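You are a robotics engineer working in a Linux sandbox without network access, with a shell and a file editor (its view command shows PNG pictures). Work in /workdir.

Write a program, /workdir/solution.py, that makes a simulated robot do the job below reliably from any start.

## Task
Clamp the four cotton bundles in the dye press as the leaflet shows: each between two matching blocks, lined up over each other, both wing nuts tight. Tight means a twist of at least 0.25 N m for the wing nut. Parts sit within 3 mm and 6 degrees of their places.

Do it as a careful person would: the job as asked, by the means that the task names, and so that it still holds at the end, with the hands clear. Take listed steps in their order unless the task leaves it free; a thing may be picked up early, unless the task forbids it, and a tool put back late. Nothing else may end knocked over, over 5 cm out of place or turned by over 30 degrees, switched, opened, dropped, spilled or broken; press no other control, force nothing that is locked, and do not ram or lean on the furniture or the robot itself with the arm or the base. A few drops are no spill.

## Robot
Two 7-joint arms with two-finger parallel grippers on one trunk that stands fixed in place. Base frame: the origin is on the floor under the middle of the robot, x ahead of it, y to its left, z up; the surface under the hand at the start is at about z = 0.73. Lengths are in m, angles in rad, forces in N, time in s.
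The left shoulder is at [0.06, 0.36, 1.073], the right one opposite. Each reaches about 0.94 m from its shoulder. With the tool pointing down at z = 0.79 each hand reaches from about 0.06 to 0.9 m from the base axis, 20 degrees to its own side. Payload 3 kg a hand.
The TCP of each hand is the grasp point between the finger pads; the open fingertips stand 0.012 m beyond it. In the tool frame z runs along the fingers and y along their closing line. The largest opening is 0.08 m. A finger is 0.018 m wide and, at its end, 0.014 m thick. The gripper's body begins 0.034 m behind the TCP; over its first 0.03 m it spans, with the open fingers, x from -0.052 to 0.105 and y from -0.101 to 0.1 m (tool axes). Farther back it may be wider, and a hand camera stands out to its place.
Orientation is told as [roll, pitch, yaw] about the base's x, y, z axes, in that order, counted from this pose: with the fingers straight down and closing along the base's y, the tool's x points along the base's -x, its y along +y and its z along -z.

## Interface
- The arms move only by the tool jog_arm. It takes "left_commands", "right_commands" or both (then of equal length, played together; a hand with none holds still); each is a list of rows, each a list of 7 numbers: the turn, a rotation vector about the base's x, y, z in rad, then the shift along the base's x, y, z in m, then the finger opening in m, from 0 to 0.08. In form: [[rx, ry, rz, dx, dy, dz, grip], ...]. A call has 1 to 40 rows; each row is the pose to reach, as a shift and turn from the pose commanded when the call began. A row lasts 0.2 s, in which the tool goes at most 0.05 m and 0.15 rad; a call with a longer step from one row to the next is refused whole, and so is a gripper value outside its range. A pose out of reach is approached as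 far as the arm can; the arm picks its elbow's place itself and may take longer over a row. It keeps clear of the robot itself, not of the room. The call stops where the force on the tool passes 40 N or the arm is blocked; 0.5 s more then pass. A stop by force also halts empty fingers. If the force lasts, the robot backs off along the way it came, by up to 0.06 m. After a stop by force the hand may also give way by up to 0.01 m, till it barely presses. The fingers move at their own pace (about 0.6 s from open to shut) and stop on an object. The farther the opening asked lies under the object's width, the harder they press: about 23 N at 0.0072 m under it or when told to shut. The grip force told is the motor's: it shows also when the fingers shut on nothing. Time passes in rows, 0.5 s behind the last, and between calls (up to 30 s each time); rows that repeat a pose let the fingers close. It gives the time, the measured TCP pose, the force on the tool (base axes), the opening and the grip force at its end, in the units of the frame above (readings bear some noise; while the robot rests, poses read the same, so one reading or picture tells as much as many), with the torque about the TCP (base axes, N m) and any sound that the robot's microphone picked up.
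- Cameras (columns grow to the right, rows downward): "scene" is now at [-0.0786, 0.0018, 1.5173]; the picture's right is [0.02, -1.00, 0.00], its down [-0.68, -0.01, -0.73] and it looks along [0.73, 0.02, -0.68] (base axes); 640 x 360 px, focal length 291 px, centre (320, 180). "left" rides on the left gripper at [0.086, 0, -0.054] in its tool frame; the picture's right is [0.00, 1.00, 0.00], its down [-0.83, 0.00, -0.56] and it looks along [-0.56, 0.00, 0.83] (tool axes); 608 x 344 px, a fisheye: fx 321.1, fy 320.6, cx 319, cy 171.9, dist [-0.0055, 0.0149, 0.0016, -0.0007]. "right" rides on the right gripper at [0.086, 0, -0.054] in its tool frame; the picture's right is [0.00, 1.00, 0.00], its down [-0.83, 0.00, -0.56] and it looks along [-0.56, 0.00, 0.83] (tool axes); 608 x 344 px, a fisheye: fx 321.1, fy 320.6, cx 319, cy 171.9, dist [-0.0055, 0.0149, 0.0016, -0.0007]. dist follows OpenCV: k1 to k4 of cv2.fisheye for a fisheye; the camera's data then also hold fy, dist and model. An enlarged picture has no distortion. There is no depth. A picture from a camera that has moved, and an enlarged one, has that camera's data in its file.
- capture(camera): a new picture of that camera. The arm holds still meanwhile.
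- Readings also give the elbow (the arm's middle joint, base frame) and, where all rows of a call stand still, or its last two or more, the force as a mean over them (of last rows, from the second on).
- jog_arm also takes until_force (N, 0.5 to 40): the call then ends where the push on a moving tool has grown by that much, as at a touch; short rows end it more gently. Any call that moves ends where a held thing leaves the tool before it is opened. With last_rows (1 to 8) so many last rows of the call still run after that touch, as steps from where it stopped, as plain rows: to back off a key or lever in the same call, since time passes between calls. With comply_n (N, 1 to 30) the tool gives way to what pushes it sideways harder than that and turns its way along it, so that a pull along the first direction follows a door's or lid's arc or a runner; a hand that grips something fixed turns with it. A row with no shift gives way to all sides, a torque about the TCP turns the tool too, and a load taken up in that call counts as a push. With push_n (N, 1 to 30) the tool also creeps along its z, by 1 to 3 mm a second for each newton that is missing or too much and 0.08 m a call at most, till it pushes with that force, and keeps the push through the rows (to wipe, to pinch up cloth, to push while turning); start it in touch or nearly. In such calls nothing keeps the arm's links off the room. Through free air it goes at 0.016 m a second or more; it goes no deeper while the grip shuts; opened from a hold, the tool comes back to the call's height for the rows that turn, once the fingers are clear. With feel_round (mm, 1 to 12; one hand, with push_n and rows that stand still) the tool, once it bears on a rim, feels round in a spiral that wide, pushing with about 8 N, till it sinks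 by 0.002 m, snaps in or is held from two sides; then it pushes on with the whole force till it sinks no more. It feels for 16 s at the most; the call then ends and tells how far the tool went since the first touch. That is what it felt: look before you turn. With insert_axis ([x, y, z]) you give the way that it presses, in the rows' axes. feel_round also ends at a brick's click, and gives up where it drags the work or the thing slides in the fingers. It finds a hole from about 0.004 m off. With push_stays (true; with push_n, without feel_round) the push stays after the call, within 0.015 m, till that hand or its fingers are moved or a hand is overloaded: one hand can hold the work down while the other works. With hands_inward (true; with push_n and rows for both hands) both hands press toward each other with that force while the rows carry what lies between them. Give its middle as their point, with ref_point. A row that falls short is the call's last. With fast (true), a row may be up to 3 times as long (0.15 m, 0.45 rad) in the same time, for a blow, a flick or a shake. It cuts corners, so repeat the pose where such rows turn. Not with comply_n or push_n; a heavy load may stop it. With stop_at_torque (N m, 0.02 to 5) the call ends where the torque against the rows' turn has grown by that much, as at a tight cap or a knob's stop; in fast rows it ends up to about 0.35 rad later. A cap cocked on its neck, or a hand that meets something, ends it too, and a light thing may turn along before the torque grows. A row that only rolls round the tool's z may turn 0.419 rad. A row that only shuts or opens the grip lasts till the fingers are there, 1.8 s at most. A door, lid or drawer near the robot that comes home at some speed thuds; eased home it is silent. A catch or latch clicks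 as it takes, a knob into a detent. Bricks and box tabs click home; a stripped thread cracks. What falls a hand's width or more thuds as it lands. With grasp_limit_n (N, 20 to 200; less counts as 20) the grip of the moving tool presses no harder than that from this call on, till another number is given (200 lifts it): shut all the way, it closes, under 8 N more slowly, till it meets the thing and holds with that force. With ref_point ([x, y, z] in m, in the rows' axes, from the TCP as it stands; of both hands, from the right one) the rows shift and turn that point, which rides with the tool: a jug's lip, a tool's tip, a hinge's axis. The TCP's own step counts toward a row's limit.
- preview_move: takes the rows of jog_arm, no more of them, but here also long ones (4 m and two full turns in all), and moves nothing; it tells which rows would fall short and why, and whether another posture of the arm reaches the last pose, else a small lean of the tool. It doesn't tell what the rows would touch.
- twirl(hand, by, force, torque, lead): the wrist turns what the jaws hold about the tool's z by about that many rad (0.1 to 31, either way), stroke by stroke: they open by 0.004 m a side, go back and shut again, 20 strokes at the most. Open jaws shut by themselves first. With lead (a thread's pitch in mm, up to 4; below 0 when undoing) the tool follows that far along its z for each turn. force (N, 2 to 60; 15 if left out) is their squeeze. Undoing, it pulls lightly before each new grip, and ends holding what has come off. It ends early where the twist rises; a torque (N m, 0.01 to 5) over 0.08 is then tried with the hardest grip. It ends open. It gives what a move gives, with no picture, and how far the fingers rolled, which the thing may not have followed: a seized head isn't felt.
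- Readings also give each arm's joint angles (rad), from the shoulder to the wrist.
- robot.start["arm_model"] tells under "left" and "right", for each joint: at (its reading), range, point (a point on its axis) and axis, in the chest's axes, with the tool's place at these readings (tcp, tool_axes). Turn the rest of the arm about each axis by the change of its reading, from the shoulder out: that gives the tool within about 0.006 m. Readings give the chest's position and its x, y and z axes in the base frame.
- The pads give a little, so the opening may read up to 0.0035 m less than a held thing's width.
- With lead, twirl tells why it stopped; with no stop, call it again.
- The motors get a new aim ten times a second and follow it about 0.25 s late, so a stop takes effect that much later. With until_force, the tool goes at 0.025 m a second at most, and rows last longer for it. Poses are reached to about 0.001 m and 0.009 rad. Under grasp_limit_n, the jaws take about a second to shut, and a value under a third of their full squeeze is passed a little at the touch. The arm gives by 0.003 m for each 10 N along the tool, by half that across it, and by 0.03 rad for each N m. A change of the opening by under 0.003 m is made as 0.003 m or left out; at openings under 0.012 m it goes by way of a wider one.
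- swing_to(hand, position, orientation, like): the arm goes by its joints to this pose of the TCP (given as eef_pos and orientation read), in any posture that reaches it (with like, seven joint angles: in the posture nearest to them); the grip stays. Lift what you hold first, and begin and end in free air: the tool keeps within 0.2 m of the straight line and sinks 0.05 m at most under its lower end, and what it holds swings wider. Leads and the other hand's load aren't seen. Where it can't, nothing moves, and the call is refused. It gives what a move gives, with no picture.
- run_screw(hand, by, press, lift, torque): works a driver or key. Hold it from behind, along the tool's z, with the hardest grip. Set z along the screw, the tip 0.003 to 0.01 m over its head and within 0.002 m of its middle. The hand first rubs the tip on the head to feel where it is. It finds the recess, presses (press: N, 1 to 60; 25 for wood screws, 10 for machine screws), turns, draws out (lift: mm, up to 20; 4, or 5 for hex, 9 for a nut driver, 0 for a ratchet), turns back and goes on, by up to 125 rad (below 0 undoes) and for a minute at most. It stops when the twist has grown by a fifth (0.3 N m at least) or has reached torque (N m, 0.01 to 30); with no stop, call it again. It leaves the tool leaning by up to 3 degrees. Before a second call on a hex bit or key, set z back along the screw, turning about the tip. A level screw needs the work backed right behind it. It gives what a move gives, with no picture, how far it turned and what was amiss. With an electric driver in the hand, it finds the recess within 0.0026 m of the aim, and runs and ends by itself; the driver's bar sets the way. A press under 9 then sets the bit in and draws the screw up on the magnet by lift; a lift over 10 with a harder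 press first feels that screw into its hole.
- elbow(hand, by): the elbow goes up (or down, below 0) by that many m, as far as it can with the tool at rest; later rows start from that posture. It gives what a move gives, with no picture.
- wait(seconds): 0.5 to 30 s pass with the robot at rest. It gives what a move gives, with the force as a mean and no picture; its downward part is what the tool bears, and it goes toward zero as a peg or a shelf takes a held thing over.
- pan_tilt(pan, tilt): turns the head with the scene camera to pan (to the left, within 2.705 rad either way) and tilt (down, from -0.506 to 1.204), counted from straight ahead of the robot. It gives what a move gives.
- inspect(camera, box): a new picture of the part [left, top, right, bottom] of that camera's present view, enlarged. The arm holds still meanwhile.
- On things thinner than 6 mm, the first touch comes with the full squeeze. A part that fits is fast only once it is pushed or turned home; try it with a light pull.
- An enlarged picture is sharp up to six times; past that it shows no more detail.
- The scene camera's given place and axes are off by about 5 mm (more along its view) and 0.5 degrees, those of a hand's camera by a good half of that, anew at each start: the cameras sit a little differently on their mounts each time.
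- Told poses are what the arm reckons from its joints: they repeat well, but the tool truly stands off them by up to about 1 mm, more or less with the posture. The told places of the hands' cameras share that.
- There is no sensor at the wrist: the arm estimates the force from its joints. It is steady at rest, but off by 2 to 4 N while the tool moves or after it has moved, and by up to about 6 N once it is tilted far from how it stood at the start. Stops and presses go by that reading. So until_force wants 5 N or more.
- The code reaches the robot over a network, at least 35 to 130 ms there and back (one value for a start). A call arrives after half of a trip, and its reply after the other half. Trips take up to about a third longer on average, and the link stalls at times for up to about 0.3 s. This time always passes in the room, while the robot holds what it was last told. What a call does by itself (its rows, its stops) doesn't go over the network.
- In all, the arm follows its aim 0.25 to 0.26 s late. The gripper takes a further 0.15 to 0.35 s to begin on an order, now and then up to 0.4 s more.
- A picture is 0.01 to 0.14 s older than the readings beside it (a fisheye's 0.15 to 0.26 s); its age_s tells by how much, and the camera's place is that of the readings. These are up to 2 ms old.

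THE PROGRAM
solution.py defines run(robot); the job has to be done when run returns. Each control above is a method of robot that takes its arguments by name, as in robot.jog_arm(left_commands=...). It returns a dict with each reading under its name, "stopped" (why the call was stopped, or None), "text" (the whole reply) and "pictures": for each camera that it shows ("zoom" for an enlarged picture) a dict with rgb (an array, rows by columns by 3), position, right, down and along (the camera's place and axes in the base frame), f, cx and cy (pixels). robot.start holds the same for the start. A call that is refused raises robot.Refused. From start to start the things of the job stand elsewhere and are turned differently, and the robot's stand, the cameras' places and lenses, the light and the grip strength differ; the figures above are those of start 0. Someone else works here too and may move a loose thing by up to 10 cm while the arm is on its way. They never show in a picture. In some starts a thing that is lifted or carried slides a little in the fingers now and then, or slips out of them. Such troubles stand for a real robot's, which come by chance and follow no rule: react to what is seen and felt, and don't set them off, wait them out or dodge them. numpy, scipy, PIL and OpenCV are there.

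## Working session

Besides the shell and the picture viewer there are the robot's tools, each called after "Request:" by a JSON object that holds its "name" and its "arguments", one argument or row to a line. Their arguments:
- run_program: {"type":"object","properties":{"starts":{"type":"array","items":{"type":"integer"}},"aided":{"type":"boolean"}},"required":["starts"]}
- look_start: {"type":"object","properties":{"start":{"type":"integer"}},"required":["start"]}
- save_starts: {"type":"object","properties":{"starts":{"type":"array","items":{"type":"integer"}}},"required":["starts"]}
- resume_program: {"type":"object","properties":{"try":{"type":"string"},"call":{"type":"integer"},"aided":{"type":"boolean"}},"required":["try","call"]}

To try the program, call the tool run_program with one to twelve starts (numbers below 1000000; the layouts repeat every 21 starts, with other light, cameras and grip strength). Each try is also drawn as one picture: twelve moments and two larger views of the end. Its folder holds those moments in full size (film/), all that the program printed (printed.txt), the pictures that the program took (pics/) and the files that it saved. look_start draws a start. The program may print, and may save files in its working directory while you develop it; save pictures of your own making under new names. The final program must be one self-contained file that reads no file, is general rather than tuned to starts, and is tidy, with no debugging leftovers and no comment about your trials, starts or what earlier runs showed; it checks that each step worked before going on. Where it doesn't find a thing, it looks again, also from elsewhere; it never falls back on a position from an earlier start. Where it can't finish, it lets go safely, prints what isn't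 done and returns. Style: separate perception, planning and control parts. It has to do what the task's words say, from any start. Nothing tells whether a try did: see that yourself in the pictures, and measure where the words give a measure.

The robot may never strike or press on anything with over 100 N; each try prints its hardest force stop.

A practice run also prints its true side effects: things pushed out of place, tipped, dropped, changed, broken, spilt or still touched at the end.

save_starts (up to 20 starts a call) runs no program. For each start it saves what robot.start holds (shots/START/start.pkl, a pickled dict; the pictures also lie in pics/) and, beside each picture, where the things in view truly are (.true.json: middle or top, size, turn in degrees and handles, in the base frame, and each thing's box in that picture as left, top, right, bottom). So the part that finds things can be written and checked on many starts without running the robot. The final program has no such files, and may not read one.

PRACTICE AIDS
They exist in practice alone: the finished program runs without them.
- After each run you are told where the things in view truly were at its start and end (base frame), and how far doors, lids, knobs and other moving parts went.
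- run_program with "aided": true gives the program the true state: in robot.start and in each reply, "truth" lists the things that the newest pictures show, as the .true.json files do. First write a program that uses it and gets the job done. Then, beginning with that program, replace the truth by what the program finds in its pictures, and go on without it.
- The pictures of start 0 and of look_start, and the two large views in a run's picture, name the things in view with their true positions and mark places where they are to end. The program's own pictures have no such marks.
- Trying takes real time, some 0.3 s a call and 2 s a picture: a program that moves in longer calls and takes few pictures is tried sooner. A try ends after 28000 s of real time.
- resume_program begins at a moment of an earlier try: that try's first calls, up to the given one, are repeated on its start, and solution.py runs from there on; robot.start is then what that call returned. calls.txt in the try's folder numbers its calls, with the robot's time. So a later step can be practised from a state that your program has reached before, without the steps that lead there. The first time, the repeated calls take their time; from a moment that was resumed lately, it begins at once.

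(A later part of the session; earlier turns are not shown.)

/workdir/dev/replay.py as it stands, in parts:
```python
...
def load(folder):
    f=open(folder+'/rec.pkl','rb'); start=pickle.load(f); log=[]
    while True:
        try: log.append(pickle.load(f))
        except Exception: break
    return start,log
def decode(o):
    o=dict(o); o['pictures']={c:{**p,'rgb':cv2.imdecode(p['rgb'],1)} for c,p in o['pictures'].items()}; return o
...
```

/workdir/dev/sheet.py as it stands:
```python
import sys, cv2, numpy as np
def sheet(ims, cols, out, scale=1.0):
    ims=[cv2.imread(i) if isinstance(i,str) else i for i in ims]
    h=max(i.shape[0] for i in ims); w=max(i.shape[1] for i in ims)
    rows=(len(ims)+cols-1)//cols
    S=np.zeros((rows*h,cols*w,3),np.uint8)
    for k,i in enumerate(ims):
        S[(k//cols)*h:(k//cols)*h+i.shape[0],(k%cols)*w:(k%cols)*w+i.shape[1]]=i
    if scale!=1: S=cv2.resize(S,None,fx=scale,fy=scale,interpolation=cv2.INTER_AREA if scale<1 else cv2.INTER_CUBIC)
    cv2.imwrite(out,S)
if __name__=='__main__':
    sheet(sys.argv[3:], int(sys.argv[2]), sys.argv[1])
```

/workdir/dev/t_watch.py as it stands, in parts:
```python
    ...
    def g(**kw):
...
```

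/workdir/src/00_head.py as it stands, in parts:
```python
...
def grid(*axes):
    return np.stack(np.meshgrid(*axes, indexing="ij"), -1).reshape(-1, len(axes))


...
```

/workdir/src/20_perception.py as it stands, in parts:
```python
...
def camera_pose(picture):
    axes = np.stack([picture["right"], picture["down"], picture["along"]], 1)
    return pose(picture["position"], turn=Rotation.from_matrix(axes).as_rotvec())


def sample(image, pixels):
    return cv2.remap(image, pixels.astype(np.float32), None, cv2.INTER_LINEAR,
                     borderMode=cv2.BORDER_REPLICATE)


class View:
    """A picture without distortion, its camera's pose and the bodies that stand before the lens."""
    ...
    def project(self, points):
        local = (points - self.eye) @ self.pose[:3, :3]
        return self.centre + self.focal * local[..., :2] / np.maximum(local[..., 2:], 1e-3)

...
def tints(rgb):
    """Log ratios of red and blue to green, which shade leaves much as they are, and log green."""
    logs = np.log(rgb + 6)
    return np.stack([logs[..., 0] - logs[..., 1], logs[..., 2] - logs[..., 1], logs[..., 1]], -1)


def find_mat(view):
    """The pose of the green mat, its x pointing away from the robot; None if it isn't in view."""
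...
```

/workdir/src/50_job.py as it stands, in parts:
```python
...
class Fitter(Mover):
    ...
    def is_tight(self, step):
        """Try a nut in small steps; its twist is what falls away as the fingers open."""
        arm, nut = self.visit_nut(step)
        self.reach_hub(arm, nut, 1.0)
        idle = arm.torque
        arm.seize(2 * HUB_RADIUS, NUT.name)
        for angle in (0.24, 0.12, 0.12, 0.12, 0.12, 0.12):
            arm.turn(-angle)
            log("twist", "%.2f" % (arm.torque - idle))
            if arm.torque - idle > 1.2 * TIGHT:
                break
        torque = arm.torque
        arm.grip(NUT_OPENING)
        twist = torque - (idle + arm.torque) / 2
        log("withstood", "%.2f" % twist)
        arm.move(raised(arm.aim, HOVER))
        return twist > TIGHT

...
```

Request:
{"name": "resume_program", "arguments": {
  "try": "046_start43",
  "call": 740,
  "aided": true
}}

```text
start 43: the program ran to its end; ended at 1316 s after 86 calls; force stops 0; side effects: none; picture: runs/059_start43/film.png
truly, at the start (base frame, m): press base middle [0.72, 0.054, 0.817], turned -90.0 degrees; middle board middle [0.778, 0.355, 0.745], turned -90.0 degrees; clamp bar middle [0.782, -0.245, 0.746], turned -90.0 degrees; triangle block middle [0.592, 0.302, 0.746], turned -90.0 degrees; triangle block middle [0.682, 0.223, 0.746], turned -120.0 degrees; cotton bundle middle [0.587, -0.187, 0.748], turned -96.0 degrees; hexagon block middle [0.677, 0.459, 0.746], turned -65.0 degrees; hexagon block middle [0.588, 0.38, 0.746], turned -95.0 degrees; cotton bundle middle [0.588, -0.287, 0.748], turned -92.0 degrees; round block middle [0.678, 0.303, 0.746], turned -40.0 degrees; round block middle [0.589, 0.224, 0.746], turned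 -70.0 degrees; cotton bundle middle [0.682, -0.186, 0.748], turned -88.0 degrees; square block middle [0.587, 0.458, 0.746], turned -15.0 degrees; square block middle [0.678, 0.381, 0.746], turned -45.0 degrees; cotton bundle middle [0.683, -0.286, 0.748], turned -84.0 degrees; thick washer middle [0.637, -0.045, 0.743], turned 179.0 degrees
truly, at the end (base frame, m): press base middle [0.72, 0.054, 0.817], turned -90.0 degrees; middle board middle [0.72, 0.054, 0.813], turned -90.0 degrees; clamp bar middle [0.721, 0.055, 0.868], turned -90.0 degrees; triangle block middle [0.724, 0.096, 0.767], turned -90.0 degrees; triangle block middle [0.72, 0.099, 0.8], turned 30.0 degrees; cotton bundle middle [0.721, 0.094, 0.784], turned 0.0 degrees; hexagon block middle [0.721, 0.012, 0.8], turned -90.0 degrees; hexagon block middle [0.721, 0.012, 0.767], turned -90.0 degrees; cotton bundle middle [0.72, 0.013, 0.838], turned -90.0 degrees; round block middle [0.721, 0.097, 0.855], turned -40.0 degrees; round block middle [0.72, 0.096, 0.822], turned -70.0 degrees; cotton bundle middle [0.721, 0.012, 0.784], turned -90.0 degrees; square block middle [0.72, 0.012, 0.821], turned 0.0 degrees; square block middle [0.721, 0.012, 0.854], turned 0.0 degrees; cotton bundle middle [0.721, 0.095, 0.838], turned 0.0 degrees; thick washer middle [0.721, -0.055, 0.879], turned 155.0 degrees
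FROM=S43;JUST_CLEAR=0.0001
R  c1,1 s1,1 y-90 |L  c0,1 s1,1 y-90 |R  c1,1 s1,1 y-90 |L True  c1,1 s1,1 y-90 |R True  c0,1 s1,0 y-90 |
R 2.51; R 1.88; R 1.26; R 0.37 1.34; L 1.62; L 1.00; R -0.02 1.79; t0.37; t0.72; =0.77; t0.45; =0.42;
halted at 18
cpu 3
```

```bash
cd /workdir && grep -n "def find_mat" -A42 src/20_perception.py; grep -n "def sight_mat" -A22 src/20_perception.py; cat dev/replay.py; python3 - <<'E'
import sys; sys.path.insert(0,'dev')
from replay import *
start,log=load('runs/044_start49')
print([(n,kw) for n,kw,r in log[:15] if n in('pan_tilt','capture','inspect')])
E
```

```text
212:def find_mat(view):
213-    """The pose of the green mat, its x pointing away from the robot; None if it isn't in view."""
214-    tint = tints(view.rgb)
215-    green = ((tint[..., 0] < -0.25) & (tint[..., 1] < 0.2)).astype(np.uint8)
216-    green = cv2.morphologyEx(green, cv2.MORPH_OPEN, np.ones((2, 2), np.uint8))
217-    count, labels, stats, _ = cv2.connectedComponentsWithStats(green, connectivity=4)
218-    if count < 2:
219-        return None
220-    pixels = np.argwhere(labels == 1 + stats[1:, cv2.CC_STAT_AREA].argmax())[:, ::-1]
221-    middle, sides, angle = cv2.minAreaRect(view.on_level(pixels, MAT_Z)[:, :2].astype(np.float32))
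222-    if np.abs(np.sort(sides) / MAT_SIZE - 1).max() > 0.25:
223-        return None
224-    return pose((*middle, MAT_Z), wrap(np.radians(angle + 90 * (sides[0] > sides[1])), np.pi))
225-
226-
227-def resting_poses(kind, spot, bench):
228-    """The heights and tilts that a part may have about a spot: on the table, on a ledge or across its edge."""
229-    reach = min(kind.radius, 0.03)
230-    if past_mat(bench.mat, spot) > reach - 0.012:
231-        yield pose(UP * TABLE_Z)
232-    ledges = [(apply(bench.mat, with_z(rectangle(*MAT_SIZE), 0))[:, :2], TABLE_Z, MAT_THICKNESS)]
233-    if bench.press is not None:
234-        ledges += [(part.footprint, MAT_Z, part.kind.height) for part in [bench.base, *bench.loose] if part.kind is not NUT]
235-    for outline, floor, height in ledges:
236-        overs = ((spot[:2] - outline) * outward(outline)).sum(1)
237-        hinge = np.cross(UP, with_z(outward(outline)[overs.argmax()], 0))
238-        if overs.max() < 0.008:
239-            yield pose(UP * (floor + height))
240-        for past in (0.15 * reach, 0.6 * reach) if -0.014 < overs.max() < reach + 0.006 else ():
241-            tilt = np.arcsin(min(0.8, height / (reach + past)))
242-            yield pose(UP * (floor + reach * np.sin(tilt)), turn=tilt * hinge)
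243-
244-
245-def attitudes(kind, axis=0.0):
246-    """The ways in which a part may lie on a level, each at all its yaws; a long part lies along the axis."""
247-    if kind.radius > 0.1:
248-        return [swivelled(EYE, axis + np.add.outer((0, np.pi)[:3 - kind.folds], np.arange(-2, 3) * 0.02).ravel())]
249-    ways = [swivelled(EYE, [0] if kind.shape.is_round else np.arange(0, 2 * np.pi / kind.folds - 0.01, np.pi / 18))]
250-    if kind.lying is not None:
251-        ways += [[pose(yaw=yaw) @ kind.lying @ pose(yaw=roll) for yaw in np.arange(30) * np.pi / 15]
252-                 for roll in (NUT_ROLLS if kind is NUT else [0])]
253-    return ways
254-
532:    def sight_mat(self):
533-        """The head turns to other sides if the mat isn't in view."""
534-        for head in (None, (0, 0.75), (0.5, 0.75), (-0.5, 0.75), (0, 1.1), (0, 0.4)):
535-            if head:
536-                self.link.call("pan_tilt", pan=head[0], tilt=head[1])
537-            self.lenses["scene"] = self.link.call("capture", camera="scene")["pictures"]["scene"]
538-            rough = find_mat(self.view("scene", self.lenses["scene"]))
539-            sight = rough is not None and self.sight("scene", MAT, rough)
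540-            if sight and sight.fit.support > 0.6:
541-                return sight
542-        raise Trouble("the mat with the parts isn't in view")
543-
544-    def survey(self, camera, bench):
545-        """Forget the loose parts that a camera shows to be gone, and add the missing ones that it shows."""
546-        clutter = Clutter(self.look(camera, apply(bench.mat, with_z(rectangle(*WORK_SIZE + [0.04, 0]), 0))), bench.mat)
547-        bench.loose = list(filter(clutter.bears_out, bench.loose))
548-        for body in bench.bodies():
549-            clutter.erase(body)
550-        views, wanted = [], bench.missing
551-        for blob in clutter.blobs():
552-            kinds = [kind for kind in likely_kinds(blob) if kind in wanted & bench.missing]
553-            if not kinds:
554-                continue
"""offline replay of a recorded run: R=Replay('runs/009_start4'); S.main(R)"""
import sys, pickle, cv2, numpy as np
sys.path.insert(0,'/workdir'); sys.path.insert(0,'/workdir/dev')
import solution as S
from sheet import sheet
class End(BaseException): pass
def load(folder):
    f=open(folder+'/rec.pkl','rb'); start=pickle.load(f); log=[]
    while True:
        try: log.append(pickle.load(f))
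        except Exception: break
    return start,log
def decode(o):
    o=dict(o); o['pictures']={c:{**p,'rgb':cv2.imdecode(p['rgb'],1)} for c,p in o['pictures'].items()}; return o
class Replay:
    class Refused(Exception): pass
    def __init__(s,folder,stop=None,strict=False):
        s.start,s.log=load(folder); s.n=0; s.stop=stop; s.strict=strict; s.truth=s.start.get('truth')
    def __getattr__(s,name):
        def f(**kw):
            if s.n>=len(s.log) or s.n==s.stop: raise End('end of log')
            n,k,o=s.log[s.n]
            if n!=name or k.get('camera')!=kw.get('camera'): raise End(f'diverged at {s.n+1}: {name} vs {n}')
            if 'box' in k and np.abs(np.array(k['box'])-kw['box']).max()>12: print('box differs at',s.n+1,k['box'],kw['box'])
            s.n+=1
            if isinstance(o,str): raise s.Refused(o)
            if o.get('truth'): s.truth=o['truth']
            return decode(o)
        return f
def draw(view,bodies,hiders=(),scale=1,colour=(255,0,255),img=None,label=None):
    if img is None:
        img=np.ascontiguousarray(np.clip(view.rgb,0,255).astype(np.uint8)[:,:,::-1])
        if scale!=1: img=cv2.resize(img,None,fx=scale,fy=scale,interpolation=cv2.INTER_CUBIC)
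    for shape,T in bodies:
        _,px,_=view.outline(shape,T,hiders)
        for u in px: cv2.circle(img,tuple(np.round(((u+.5)*scale-.5)*16).astype(int).tolist()),12,colour,-1,cv2.LINE_AA,4)
    if label: cv2.putText(img,label,(4,16),0,0.55,(0,255,255),1,cv2.LINE_AA)
    return img
CALLS=[]
def spy():
    """record every locate() call: (view, shape, guesses, fit, hiders)"""
    orig,oref,depth=S.locate,S.refine,[0]
    def note(e):
        CALLS.append(e)
        if getattr(S,'job',None): MARKS.setdefault(S.job.link.robot.n,[]).append(e)
    def locate(view,shape,guesses,span,*a,**k):
        depth[0]+=1; fit=orig(view,shape,guesses,span,*a,**k); depth[0]-=1
        note((view,shape,guesses,fit,k.get('hiders',a[1] if len(a)>1 else ()))); return fit
    def refine(view,shape,start,reach,*a,**k):
        fit=oref(view,shape,start,reach,*a,**k)
        if not depth[0]: note((view,shape,[start],fit,k.get('hiders',a[1] if len(a)>1 else ())))
        return fit
    S.locate=locate; S.refine=refine
def lenient():
    """replay with changed code: the aim follows the recorded tool pose"""
    of=S.Arm.follow
    def follow(s,poses,**k):
        r=of(s,poses,**k); s.aim=s.tool
        return None if r and 'fell short of its aim' in r else r
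    S.Arm.follow=follow
def state(folder,n):
    R=Replay(folder); job=S.restore(R,f'{folder}/state_{n}.pkl'); S.job=job; R.n=n
    for _,_,o in R.log[:n]:
        if not isinstance(o,str): job.link.readings.update(o)
    return job
np.set_printoptions(precision=4,suppress=True,linewidth=200)
MARKS={}
def rerun(folder,stop=None,quiet=False):
    """replay a run with the present code; MARKS[n] lists the locate calls made after call n"""
    lenient(); spy(); S.save=lambda j:None; R=Replay(folder,stop)
    if quiet: S.log=lambda *a:None
    try: S.main(R)
    except BaseException as e: print('END',repr(e),R.n)
    return R
def show(ns,cols=3,scale=0.7):
    ims=[]
    for n in ns:
        im=None
        for (v,sh,g,f,h),c in zip(MARKS[n],((255,0,255),(0,255,255),(255,255,0),(0,0,255))): im=draw(v,[(sh,f.pose)],h,img=im,colour=c,label=str(n))
        ims.append(im)
    sheet(ims,cols,'/tmp/s.png',scale)
[('capture', {'camera': 'scene'}), ('pan_tilt', {'pan': 0, 'tilt': 0.75}), ('capture', {'camera': 'scene'}), ('pan_tilt', {'pan': 0.5, 'tilt': 0.75}), ('capture', {'camera': 'scene'}), ('pan_tilt', {'pan': -0.5, 'tilt': 0.75}), ('capture', {'camera': 'scene'}), ('pan_tilt', {'pan': 0, 'tilt': 1.1}), ('capture', {'camera': 'scene'}), ('pan_tilt', {'pan': 0, 'tilt': 0.4}), ('capture', {'camera': 'scene'})]
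```

```bash
cd /workdir && sed -i 's/for angle in (0.24, 0.12, 0.12, 0.12, 0.12, 0.12):/for angle in (0.24, 0.09, 0.09, 0.12, 0.12, 0.12):/' src/50_job.py && grep -n "def tints" -A10 src/20_perception.py && grep -n "class Clutter" -A62 src/20_perception.py && python3 - <<'E'
import sys; sys.path.insert(0,'dev')
from replay import *
start,log=load('runs/044_start49')
p=decode(log[0][2])['pictures']['scene']; rgb=p['rgb']
t=S.tints(rgb); g=((t[...,0]<-0.25)&(t[...,1]<0.2)).astype(np.uint8)*255
cv2.imwrite('/tmp/s.png',np.vstack([rgb[:,:,::-1],cv2.cvtColor(g,cv2.COLOR_GRAY2BGR)]))
E
```

```text
206:def tints(rgb):
207-    """Log ratios of red and blue to green, which shade leaves much as they are, and log green."""
208-    logs = np.log(rgb + 6)
209-    return np.stack([logs[..., 0] - logs[..., 1], logs[..., 2] - logs[..., 1], logs[..., 1]], -1)
210-
211-
212-def find_mat(view):
213-    """The pose of the green mat, its x pointing away from the robot; None if it isn't in view."""
214-    tint = tints(view.rgb)
215-    green = ((tint[..., 0] < -0.25) & (tint[..., 1] < 0.2)).astype(np.uint8)
216-    green = cv2.morphologyEx(green, cv2.MORPH_OPEN, np.ones((2, 2), np.uint8))
264:class Clutter:
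265-    """A map, on and around the mat, of what a view shows to be neither mat nor table."""
266-
267-    CELL = 0.001
268-    LOW, HIGH = -WORK_SIZE / 2, WORK_SIZE / 2 + [0.012, 0]
269-
270-    def __init__(self, view, mat):
271-        self.view, self.mat = view, mat
272-        axes = [np.arange(low, high, self.CELL) for low, high in zip(self.LOW, self.HIGH)]
273-        local = grid(*axes).reshape(len(axes[0]), -1, 2)
274-        points = apply(mat, with_z(local, 0))
275-        tint = tints(sample(view.rgb, view.project(points)))
276-        outside, shown = box_gap(local, MAT_SIZE / 2), view.shows(points)
277-        on_mat, on_table = shown & (outside < -0.003), shown & (outside > 0.012)
278-        green = np.median(tint[on_mat], axis=0)
279-        self.mask = (on_mat & ((tint[..., 0] > green[0] + 0.27) | (tint[..., 2] < green[2] - 1))).astype(np.uint8)
280-        if on_table.any():
281-            change = tint - np.median(tint[on_table], axis=0)
282-            self.mask |= on_table & ((norm(change[..., :2], axis=-1) > 0.12) | (change[..., 2] < -0.9))
283-        self.mask = cv2.morphologyEx(self.mask, cv2.MORPH_CLOSE, np.ones((3, 3), np.uint8))
284-        _, labels, stats, _ = cv2.connectedComponentsWithStats(1 - self.mask, connectivity=4)
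285-        self.mask[(stats[:, cv2.CC_STAT_AREA] * self.CELL ** 2 < 0.002)[labels]] = 1
286-        self.whole = self.mask.copy()
287-        self.judged = on_mat
288-        for body in view.hiders:
289-            self.erase(body, 0.012)
290-
291-    def cells(self, points):
292-        local = apply(inv(self.mat), self.view.along_rays(points, MAT_Z))[..., :2]
293-        return np.clip((local - self.LOW) / self.CELL, -9999, 9999)[..., ::-1].round().astype(np.int32)
294-
295-    def silhouette(self, body):
296-        shape, frame = body
297-        image = np.zeros_like(self.mask)
298-        for corners in shape.corners:
299-            cv2.fillConvexPoly(image, cv2.convexHull(self.cells(apply(frame, corners))), 1)
300-        return image
301-
302-    def bears_out(self, part):
303-        """Whether the map is filled where the part would show against the mat; against the table it may not be."""
304-        inside = (self.silhouette(part.body) > 0) & self.judged
305-        return not inside.any() or self.whole[inside].mean() > (0.15 if part.kind in (WASHER, NUT) else 0.7)
306-
307-    def erase(self, body, margin=0.004):
308-        size = 2 * round(margin / self.CELL) + 1
309-        self.mask[cv2.dilate(self.silhouette(body), np.ones((size, size), np.uint8)) > 0] = 0
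310-
311-    def blobs(self):
312-        """What is left on the map, thickest first; the caller erases what it makes out."""
313-        for _ in range(60):
314-            depth = cv2.distanceTransform(np.pad(self.mask, 1), cv2.DIST_L2, 5)[1:-1, 1:-1]
315-            peak = np.unravel_index(depth.argmax(), depth.shape)
316-            radius = float(depth[peak])
317-            if radius * self.CELL < 0.0025:
318-                return
319-            labels = cv2.connectedComponents((depth > 0.72 * radius).astype(np.uint8))[1]
320-            core = labels == labels[peak]
321-            points = apply(self.mat, with_z(np.argwhere(core) * self.CELL + self.LOW, 0))
322-            middle = points.mean(0)
323-            axis = np.linalg.svd((points - middle).T @ (points - middle))[0][:, 0]
324-            yield Blob(middle, radius * self.CELL, np.ptp(points @ axis), np.arctan2(axis[1], axis[0]))
325-            if self.mask[peak]:
326-                self.mask[cv2.distanceTransform((~core).astype(np.uint8), cv2.DIST_L2, 5) < radius] = 0Traceback (most recent call last):
  File "<stdin>", line 4, in <module>
KeyError: 'scene'
```

View /tmp/s.png

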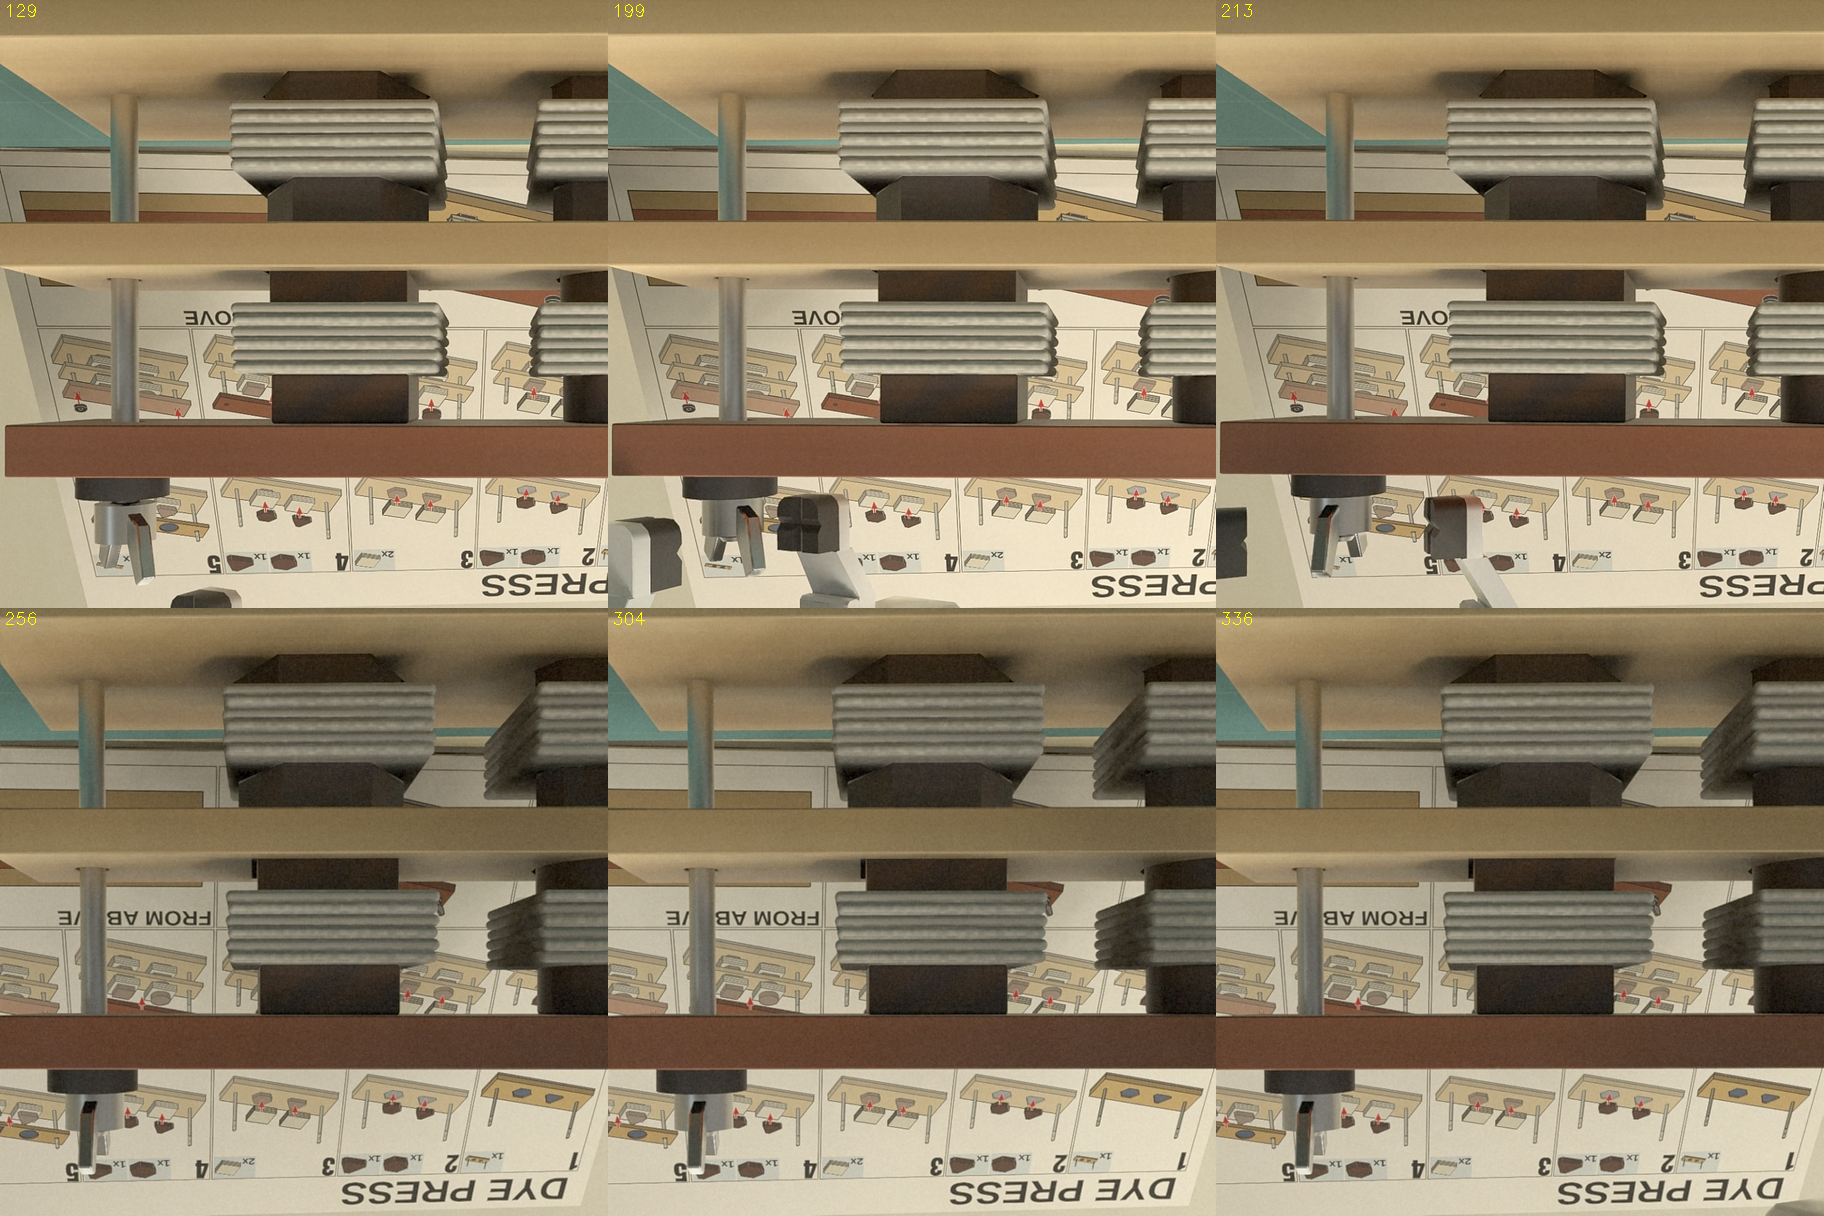

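```bash
cd /workdir && rm /tmp/s.png; python3 - <<'E'
import sys; sys.path.insert(0,'dev')
from replay import *
start,log=load('runs/044_start49')
r=[r for n,k,r in log if n=='capture'][0]
p=decode(r)['pictures']['scene']; rgb=p['rgb']
t=S.tints(rgb.astype(float)); g=((t[...,0]<-0.25)&(t[...,1]<0.2)).astype(np.uint8)*255
cv2.imwrite('/tmp/s.png',np.vstack([rgb[:,:,::-1],cv2.cvtColor(g,cv2.COLOR_GRAY2BGR)]))
E
```

```text
(no output)
```

View /tmp/s.png

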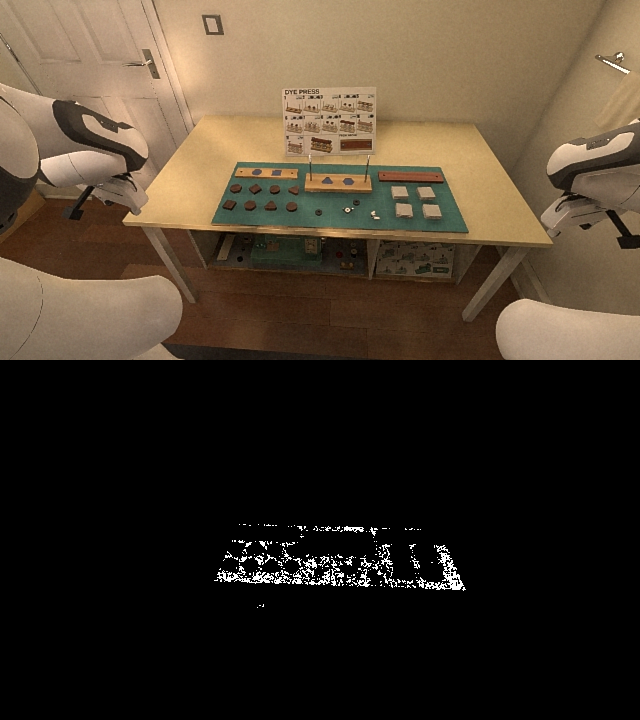

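Request:
{"name": "save_starts", "arguments": {
  "starts": [21,22,23,24,25,26,27,28,29,30,42,43,44,45,46,47,48,49,50,51]
}}

```text
shots/21: start.pkl, pics/000_scene.true.json, pics/000_right.true.json, pics/000_left.true.json
shots/22: start.pkl, pics/000_scene.true.json, pics/000_right.true.json, pics/000_left.true.json
shots/23: start.pkl, pics/000_scene.true.json, pics/000_right.true.json, pics/000_left.true.json
shots/24: start.pkl, pics/000_scene.true.json, pics/000_right.true.json, pics/000_left.true.json
shots/25: start.pkl, pics/000_scene.true.json, pics/000_right.true.json, pics/000_left.true.json
shots/26: start.pkl, pics/000_scene.true.json, pics/000_right.true.json, pics/000_left.true.json
shots/27: start.pkl, pics/000_scene.true.json, pics/000_right.true.json, pics/000_left.true.json
shots/28: start.pkl, pics/000_scene.true.json, pics/000_right.true.json, pics/000_left.true.json
shots/29: start.pkl, pics/000_scene.true.json, pics/000_right.true.json, pics/000_left.true.json
shots/30: start.pkl, pics/000_scene.true.json, pics/000_right.true.json, pics/000_left.true.json
shots/42: start.pkl, pics/000_scene.true.json, pics/000_right.true.json, pics/000_left.true.json
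shots/43: start.pkl, pics/000_scene.true.json, pics/000_right.true.json, pics/000_left.true.json
shots/44: start.pkl, pics/000_scene.true.json, pics/000_right.true.json, pics/000_left.true.json
shots/45: start.pkl, pics/000_scene.true.json, pics/000_right.true.json, pics/000_left.true.json
shots/46: start.pkl, pics/000_scene.true.json, pics/000_right.true.json, pics/000_left.true.json
shots/47: start.pkl, pics/000_scene.true.json, pics/000_right.true.json, pics/000_left.true.json
shots/48: start.pkl, pics/000_scene.true.json, pics/000_right.true.json, pics/000_left.true.json
shots/49: start.pkl, pics/000_scene.true.json, pics/000_right.true.json, pics/000_left.true.json
shots/50: start.pkl, pics/000_scene.true.json, pics/000_right.true.json, pics/000_left.true.json
shots/51: start.pkl, pics/000_scene.true.json, pics/000_right.true.json, pics/000_left.true.json
```

Request:
{"name": "save_starts", "arguments": {
  "starts": [63,64,65,66,67,68,69,70,71,72,84,85,86,87,88,89,90,91,92,93]
}}

```text
shots/63: start.pkl, pics/000_scene.true.json, pics/000_right.true.json, pics/000_left.true.json
shots/64: start.pkl, pics/000_scene.true.json, pics/000_right.true.json, pics/000_left.true.json
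shots/65: start.pkl, pics/000_scene.true.json, pics/000_right.true.json, pics/000_left.true.json
shots/66: start.pkl, pics/000_scene.true.json, pics/000_right.true.json, pics/000_left.true.json
shots/67: start.pkl, pics/000_scene.true.json, pics/000_right.true.json, pics/000_left.true.json
shots/68: start.pkl, pics/000_scene.true.json, pics/000_right.true.json, pics/000_left.true.json
shots/69: start.pkl, pics/000_scene.true.json, pics/000_right.true.json, pics/000_left.true.json
shots/70: start.pkl, pics/000_scene.true.json, pics/000_right.true.json, pics/000_left.true.json
shots/71: start.pkl, pics/000_scene.true.json, pics/000_right.true.json, pics/000_left.true.json
shots/72: start.pkl, pics/000_scene.true.json, pics/000_right.true.json, pics/000_left.true.json
shots/84: start.pkl, pics/000_scene.true.json, pics/000_right.true.json, pics/000_left.true.json
shots/85: start.pkl, pics/000_scene.true.json, pics/000_right.true.json, pics/000_left.true.json
shots/86: start.pkl, pics/000_scene.true.json, pics/000_right.true.json, pics/000_left.true.json
shots/87: start.pkl, pics/000_scene.true.json, pics/000_right.true.json, pics/000_left.true.json
shots/88: start.pkl, pics/000_scene.true.json, pics/000_right.true.json, pics/000_left.true.json
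shots/89: start.pkl, pics/000_scene.true.json, pics/000_right.true.json, pics/000_left.true.json
shots/90: start.pkl, pics/000_scene.true.json, pics/000_right.true.json, pics/000_left.true.json
shots/91: start.pkl, pics/000_scene.true.json, pics/000_right.true.json, pics/000_left.true.json
shots/92: start.pkl, pics/000_scene.true.json, pics/000_right.true.json, pics/000_left.true.json
shots/93: start.pkl, pics/000_scene.true.json, pics/000_right.true.json, pics/000_left.true.json
```

```bash
cd /workdir && grep -n "^class View" -A75 src/20_perception.py; grep -n "def likely_kinds" -A25 src/20_perception.py; sed -n '/^class Eyes/,/def sight_mat/p' src/20_perception.py; sed -n '/def survey/,/def calibrate/p' src/20_perception.py
```

```text
15:class View:
16-    """A picture without distortion, its camera's pose and the bodies that stand before the lens."""
17-
18-    def __init__(self, picture, frame, hiders=(), tool=None):
19-        self.rgb = cv2.GaussianBlur(picture["rgb"].astype(np.float32), (0, 0), 0.8)
20-        self.size = np.array(self.rgb.shape[1::-1])
21-        self.focal = picture["f"]
22-        self.centre = np.array([picture["cx"], picture["cy"]]) - 0.5
23-        self.pose, self.eye = frame, frame[:3, 3]
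24-        self.hiders, self.tool = list(hiders), tool
25-        self._edge_maps, self._blurred = {}, {1: self.rgb}
26-
27-    def shift(self, change):
28-        self.pose = change @ self.pose
29-        self.eye = self.pose[:3, 3]
30-
31-    def project(self, points):
32-        local = (points - self.eye) @ self.pose[:3, :3]
33-        return self.centre + self.focal * local[..., :2] / np.maximum(local[..., 2:], 1e-3)
34-
35-    def shows(self, points):
36-        pixels = self.project(points)
37-        return ((pixels > 3) & (pixels < self.size - 4)).all(-1)
38-
39-    def along_rays(self, points, z):
40-        """Where the lines of sight through the points meet the level z."""
41-        rays = points - self.eye
42-        return self.eye + rays * (z - self.eye[2]) / np.minimum(rays[..., 2:], -1e-3)
43-
44-    def on_level(self, pixels, z):
45-        return self.along_rays(apply(self.pose, with_z((pixels - self.centre) / self.focal, 1)), z)
46-
47-    def pixel_size(self, points):
48-        return max(np.median((points - self.eye) @ self.pose[:3, 2]), 0.02) / self.focal
49-
50-    def outline(self, shape, frame, hiders):
51-        """The edge samples of a body that show here: their indices, pixels and normals."""
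52-        shown = shape.visible(apply(inv(frame), self.eye))
53-        points = apply(frame, shape.points[shown])
54-        clear = self.shows(points)
55-        for other, place in self.hiders + list(hiders):
56-            back = inv(place)
57-            clear[clear] = ~other.hides(apply(back, points[clear]), apply(back, self.eye), 0.001)
58-        shown, points = shown[clear], points[clear]
59-        pixels = self.project(points)
60-        along = unit(self.project(points + 1e-4 * shape.tangents[shown] @ frame[:3, :3].T) - pixels)
61-        return shown, pixels, along[:, ::-1] * [-1, 1]
62-
63-    def edge_maps(self, shrink):
64-        """How clearly the shrunk picture has an edge at each pixel, for eight directions."""
65-        if shrink not in self._edge_maps:
66-            small = cv2.resize(self.rgb, None, fx=1 / shrink, fy=1 / shrink, interpolation=cv2.INTER_AREA)
67-            across, down = (cv2.Sobel(small, -1, *order, scale=1 / 8) for order in ((1, 0), (0, 1)))
68-            light = cv2.blur(small.mean(2), (3, 3)) + 25
69-            slopes = np.array([norm(c * across + s * down, axis=2) / light
70-                               for c, s in heading(np.arange(8) * np.pi / 8).astype(np.float32)])
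71-            slopes = np.maximum(slopes - np.roll(slopes, 4, 0), 0)
72-            self._edge_maps[shrink] = np.array([cv2.GaussianBlur(s / (s + 0.08), (0, 0), 0.7) for s in slopes])
73-        return self._edge_maps[shrink]
74-
75-    def nearest_edges(self, pixels, normals, reach, coarse):
76-        """For each pixel the way along its normal to the likeliest edge; nan where there is none."""
77-        if coarse not in self._blurred:
78-            self._blurred[coarse] = cv2.GaussianBlur(self.rgb, (0, 0), 0.8 * np.sqrt(coarse ** 2 - 1))
79-        image, normals, reach = self._blurred[coarse], normals * coarse, max(2.5, reach / coarse)
80-        ways = np.arange(-np.ceil(reach) - 1.5, np.ceil(reach) + 1.6, 0.5)
81-        lines = pixels[:, None] + ways[:, None] * normals[:, None]
82-        sideways = (normals[:, ::-1] * [1, -1])[:, None]
83-        colours = sum(sample(image, lines + k * sideways) for k in (-2, -1, 0, 1, 2)) / 5
84-        slope = norm(colours[:, 4:] - colours[:, :-4], axis=2) / 2
85-        before, here, after = slope[:, :-2], slope[:, 1:-1], slope[:, 2:]
86-        contrast = here / (colours[:, 3:-3].mean(2) + 25)
87-        merit = (contrast / (contrast + 0.08) * np.exp(-1.4 * (ways[3:-3] / reach) ** 2)
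88-                 * ((here > before) & (here >= after) & (contrast > 0.025)))
89-        best = np.arange(len(pixels)), merit.argmax(1)
90-        fine = 0.25 * (before - after)[best] / np.minimum((before - 2 * here + after)[best], -1e-9)
329:def likely_kinds(blob):
330-    if blob.length > 0.13:
331-        return (BASE,) if blob.radius > 0.042 else PLANKS if blob.radius > 0.022 else ()
332-    sizes = (((BUNDLE,), 0.023, 0.05), (BLOCKS, 0.014, 0.034), ((WASHER,), 0.003, 0.02), ((NUT,), 0, 0.016))
333-    return [kind for kinds, least, most in sizes if least < blob.radius < most for kind in kinds]
334-
335-
336-def is_found(kind, fit):
337-    return fit.support > (0.6 if kind is BUNDLE else 0.68)
338-
339-
340-def fit_blob(view, blob, kind, bench):
341-    """The best fit of that kind of part to a blob; odd ways of lying have to fit better."""
342-    fits, hiders = [], bench.bodies()[:1]
343-    for rest in resting_poses(kind, view.along_rays(blob.middle, MAT_Z + kind.height / 2), bench):
344-        rest[:2, 3] = view.along_rays(blob.middle, rest[2, 3] + kind.height / 2)[:2]
345-        oddness = 0.08 * (tilt_of(rest) > 0 or rest[2, 3] > MAT_Z + 0.001)
346-        for turns in attitudes(kind, blob.axis):
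347-            fit = locate(view, kind.shape, [rest @ turn for turn in turns], 0.014, freedom(rest @ turns[0]), hiders)
348-            fits.append(replace(fit, met=fit.met - oddness * fit.shown))
349-        if max(fit.support for fit in fits) > 0.9:
350-            break
351-    return max(fits, key=lambda fit: fit.support)
352-
353-
354-def find_stray(view, kind, bench):
class Eyes:
    """The three cameras, with what has been learnt about how they sit on their mounts."""

    def __init__(self, link):
        self.link = link
        self.lenses = dict(link.robot.start["pictures"])
        self.mounts = {hand: inv(link.tool(hand)) @ camera_pose(self.lenses[hand]) for hand in HANDS}
        self.corrections = {camera: EYE for camera in self.lenses}
        self.are_calibrated = False

    def box_around(self, camera, points):
        """The part of a camera's picture that holds the points."""
        lens = self.lenses[camera]
        frame = self.link.tool(camera) @ self.mounts[camera] if camera in HANDS else camera_pose(lens)
        local = apply(inv(frame @ self.corrections[camera]), points)
        off_axis = np.arctan2(norm(local[:, :2], axis=1), local[:, 2])
        spread = off_axis if "dist" in lens else np.tan(np.minimum(off_axis, 1.4))
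        pixels = lens["f"] * spread[:, None] * unit(local[:, :2]) + [lens["cx"], lens["cy"]]
        size = np.array(lens["rgb"].shape[1::-1])
        half = np.maximum(np.ptp(pixels, axis=0), size / 7) / 2
        middle = np.clip((pixels.min(0) + pixels.max(0)) / 2, 20 - half, size - 20 + half)
        return [int(v) for v in np.r_[np.maximum(middle - half, 0), np.minimum(middle + half + 1, size)]]

    def view(self, camera, picture):
        if camera not in HANDS:
            return View(picture, camera_pose(picture) @ self.corrections[camera])
        frame = pose(self.link.offsets[camera]) @ camera_pose(picture)
        tool = frame @ inv(self.mounts[camera])
        return View(picture, frame @ self.corrections[camera], [(hand_shape(self.link.width(camera)), tool)], tool)

    def look(self, camera, points):
        """An enlarged view of the points."""
        self.link.come_to_rest()
        reply = self.link.call("inspect", camera=camera, box=self.box_around(camera, np.array(points)))
        return self.view(camera, reply["pictures"]["zoom"])

    def look_at(self, camera, *bodies, margin=0.01):
        corners = np.concatenate([apply(frame, np.concatenate(shape.corners)) for shape, frame in bodies])
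        return self.look(camera, (corners[:, None] + with_z(rectangle(2, 2) * margin, 0)).reshape(-1, 3))

    def look_at_load(self, arm, *bodies):
        return self.look_at(arm.hand, (arm.load.kind.shape, arm.aim @ arm.load.pose), *bodies)

    def sight(self, camera, shape, guess):
        view = self.look_at(camera, (shape, guess))
        return Sight(camera, view, shape, locate(view, shape, swivelled(guess, np.arange(-2, 3) * 0.01), 0.03, UNCALIBRATED))

    def sight_pads(self, hand):
        pads = pad_shape(self.link.width(hand))
        view = self.look(hand, apply(self.link.tool(hand), pads.points))
        view.hiders = []
        guesses = [pose(depth * unit(view.tool[:3, 3] - view.eye)) @ view.tool for depth in np.arange(-4, 5) * 0.0015]
        return Sight(hand, view, pads, locate(view, pads, guesses, 0.008, (0.004,) * 6, axes=view.pose[:3, :2].T))

    def sight_mat(self):
    def survey(self, camera, bench):
        """Forget the loose parts that a camera shows to be gone, and add the missing ones that it shows."""
        clutter = Clutter(self.look(camera, apply(bench.mat, with_z(rectangle(*WORK_SIZE + [0.04, 0]), 0))), bench.mat)
        bench.loose = list(filter(clutter.bears_out, bench.loose))
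        for body in bench.bodies():
            clutter.erase(body)
        views, wanted = [], bench.missing
        for blob in clutter.blobs():
            kinds = [kind for kind in likely_kinds(blob) if kind in wanted & bench.missing]
            if not kinds:
                continue
            half = (0.15, 0.07) if blob.length > 0.13 else (0.05, 0.05)
            around = apply(pose(blob.middle, blob.axis), with_z(2 * rectangle(*half), 0))
            view = next((view for view in views if view.shows(around).all()), None) or self.look(camera, around)
            views.append(view)
            fits = {kind: fit_blob(view, blob, kind, bench) for kind in kinds}
            found = [Part(kind, fit.pose) for kind, fit in fits.items() if is_found(kind, fit)]
            part = max(filter(clutter.bears_out, found), default=None,
                       key=lambda part: fits[part.kind].evidence * part.kind.shape.step)
            if part:
                log(camera + " " + part.kind.name, fits[part.kind], EYE)
                clutter.erase(part.body)
                bench.add(part)

    def calibrate(self, sights):
```

```bash
cd /workdir; cat > dev/lights.py <<'E'
import sys,glob,json; sys.path.insert(0,'dev')
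from replay import *
def views():
    for s in sorted(int(d.split('/')[1]) for d in glob.glob('shots/*')):
        st=pickle.load(open('shots/%d/start.pkl'%s,'rb')); th=json.load(open('shots/%d/pics/000_scene.true.json'%s))
        th=th if isinstance(th,list) else th.get('things') or list(th.values())[0]
        yield s,st,th
if __name__=='__main__':
  out=[]
  for s,st,th in views():
    p=st['pictures']['scene']; v=S.View(p,S.camera_pose(p)); t=S.tints(v.rgb)
    base=[x for x in th if x['name']=='press base']
    if not base: print(s,'no base'); continue
    B=np.array(base[0]['centre']); pts=S.grid(np.linspace(-.2,.1,40)+B[0],np.linspace(-.4,.4,80)+B[1],[S.MAT_Z]).reshape(-1,3)
    m=S.tints(S.sample(v.rgb,v.project(pts))).reshape(-1,3); m=m[m[:,0]<np.percentile(m[:,0],45)]; g=np.median(m,0)
    def tint(name,dz): 
        c=[np.array(x['centre'])+[0,0,dz] for x in th if name in x['name']]
        return np.median(S.tints(S.sample(v.rgb,v.project(np.array(c)))).reshape(-1,3),0) if c else np.zeros(3)
    r=S.find_mat(v); b=tint('cotton',0.009); k=tint('block',0.007)
    out.append((g[0],'%d mat %.2f %.2f %.1f cot %+.2f blk %+.2f %+.1f all %.2f %s'%(s,*g,b[0]-g[0],k[0]-g[0],k[2]-g[2],np.median(t[...,0]),'none' if r is None else np.round((r[:2,3]-B[:2])*1000))))
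  out.sort()
  for i,(_,l) in enumerate(out):
    if i<4 or i>len(out)-10 or 'none' in l: print(l)
E
python3 dev/lights.py
```

```text
Traceback (most recent call last):
  File "/workdir/dev/lights.py", line 15, in <module>
    m=S.tints(S.sample(v.rgb,v.project(pts))).reshape(-1,3); m=m[m[:,0]<np.percentile(m[:,0],45)]; g=np.median(m,0)
              ~~~~~~~~^^^^^^^^^^^^^^^^^^^^^^
  File "/workdir/solution.py", line 583, in sample
    return cv2.remap(image, pixels.astype(np.float32), None, cv2.INTER_LINEAR,
           ~~~~~~~~~^^^^^^^^^^^^^^^^^^^^^^^^^^^^^^^^^^^^^^^^^^^^^^^^^^^^^^^^^^
cv2.error: OpenCV(4.12.0) /io/opencv/modules/imgproc/src/imgwarp.cpp:1821: error: (-215:Assertion failed) ((map1.type() == CV_32FC2 || map1.type() == CV_16SC2) && map2.empty()) || (map1.type() == CV_32FC1 && map2.type() == CV_32FC1) in function 'remap'
```

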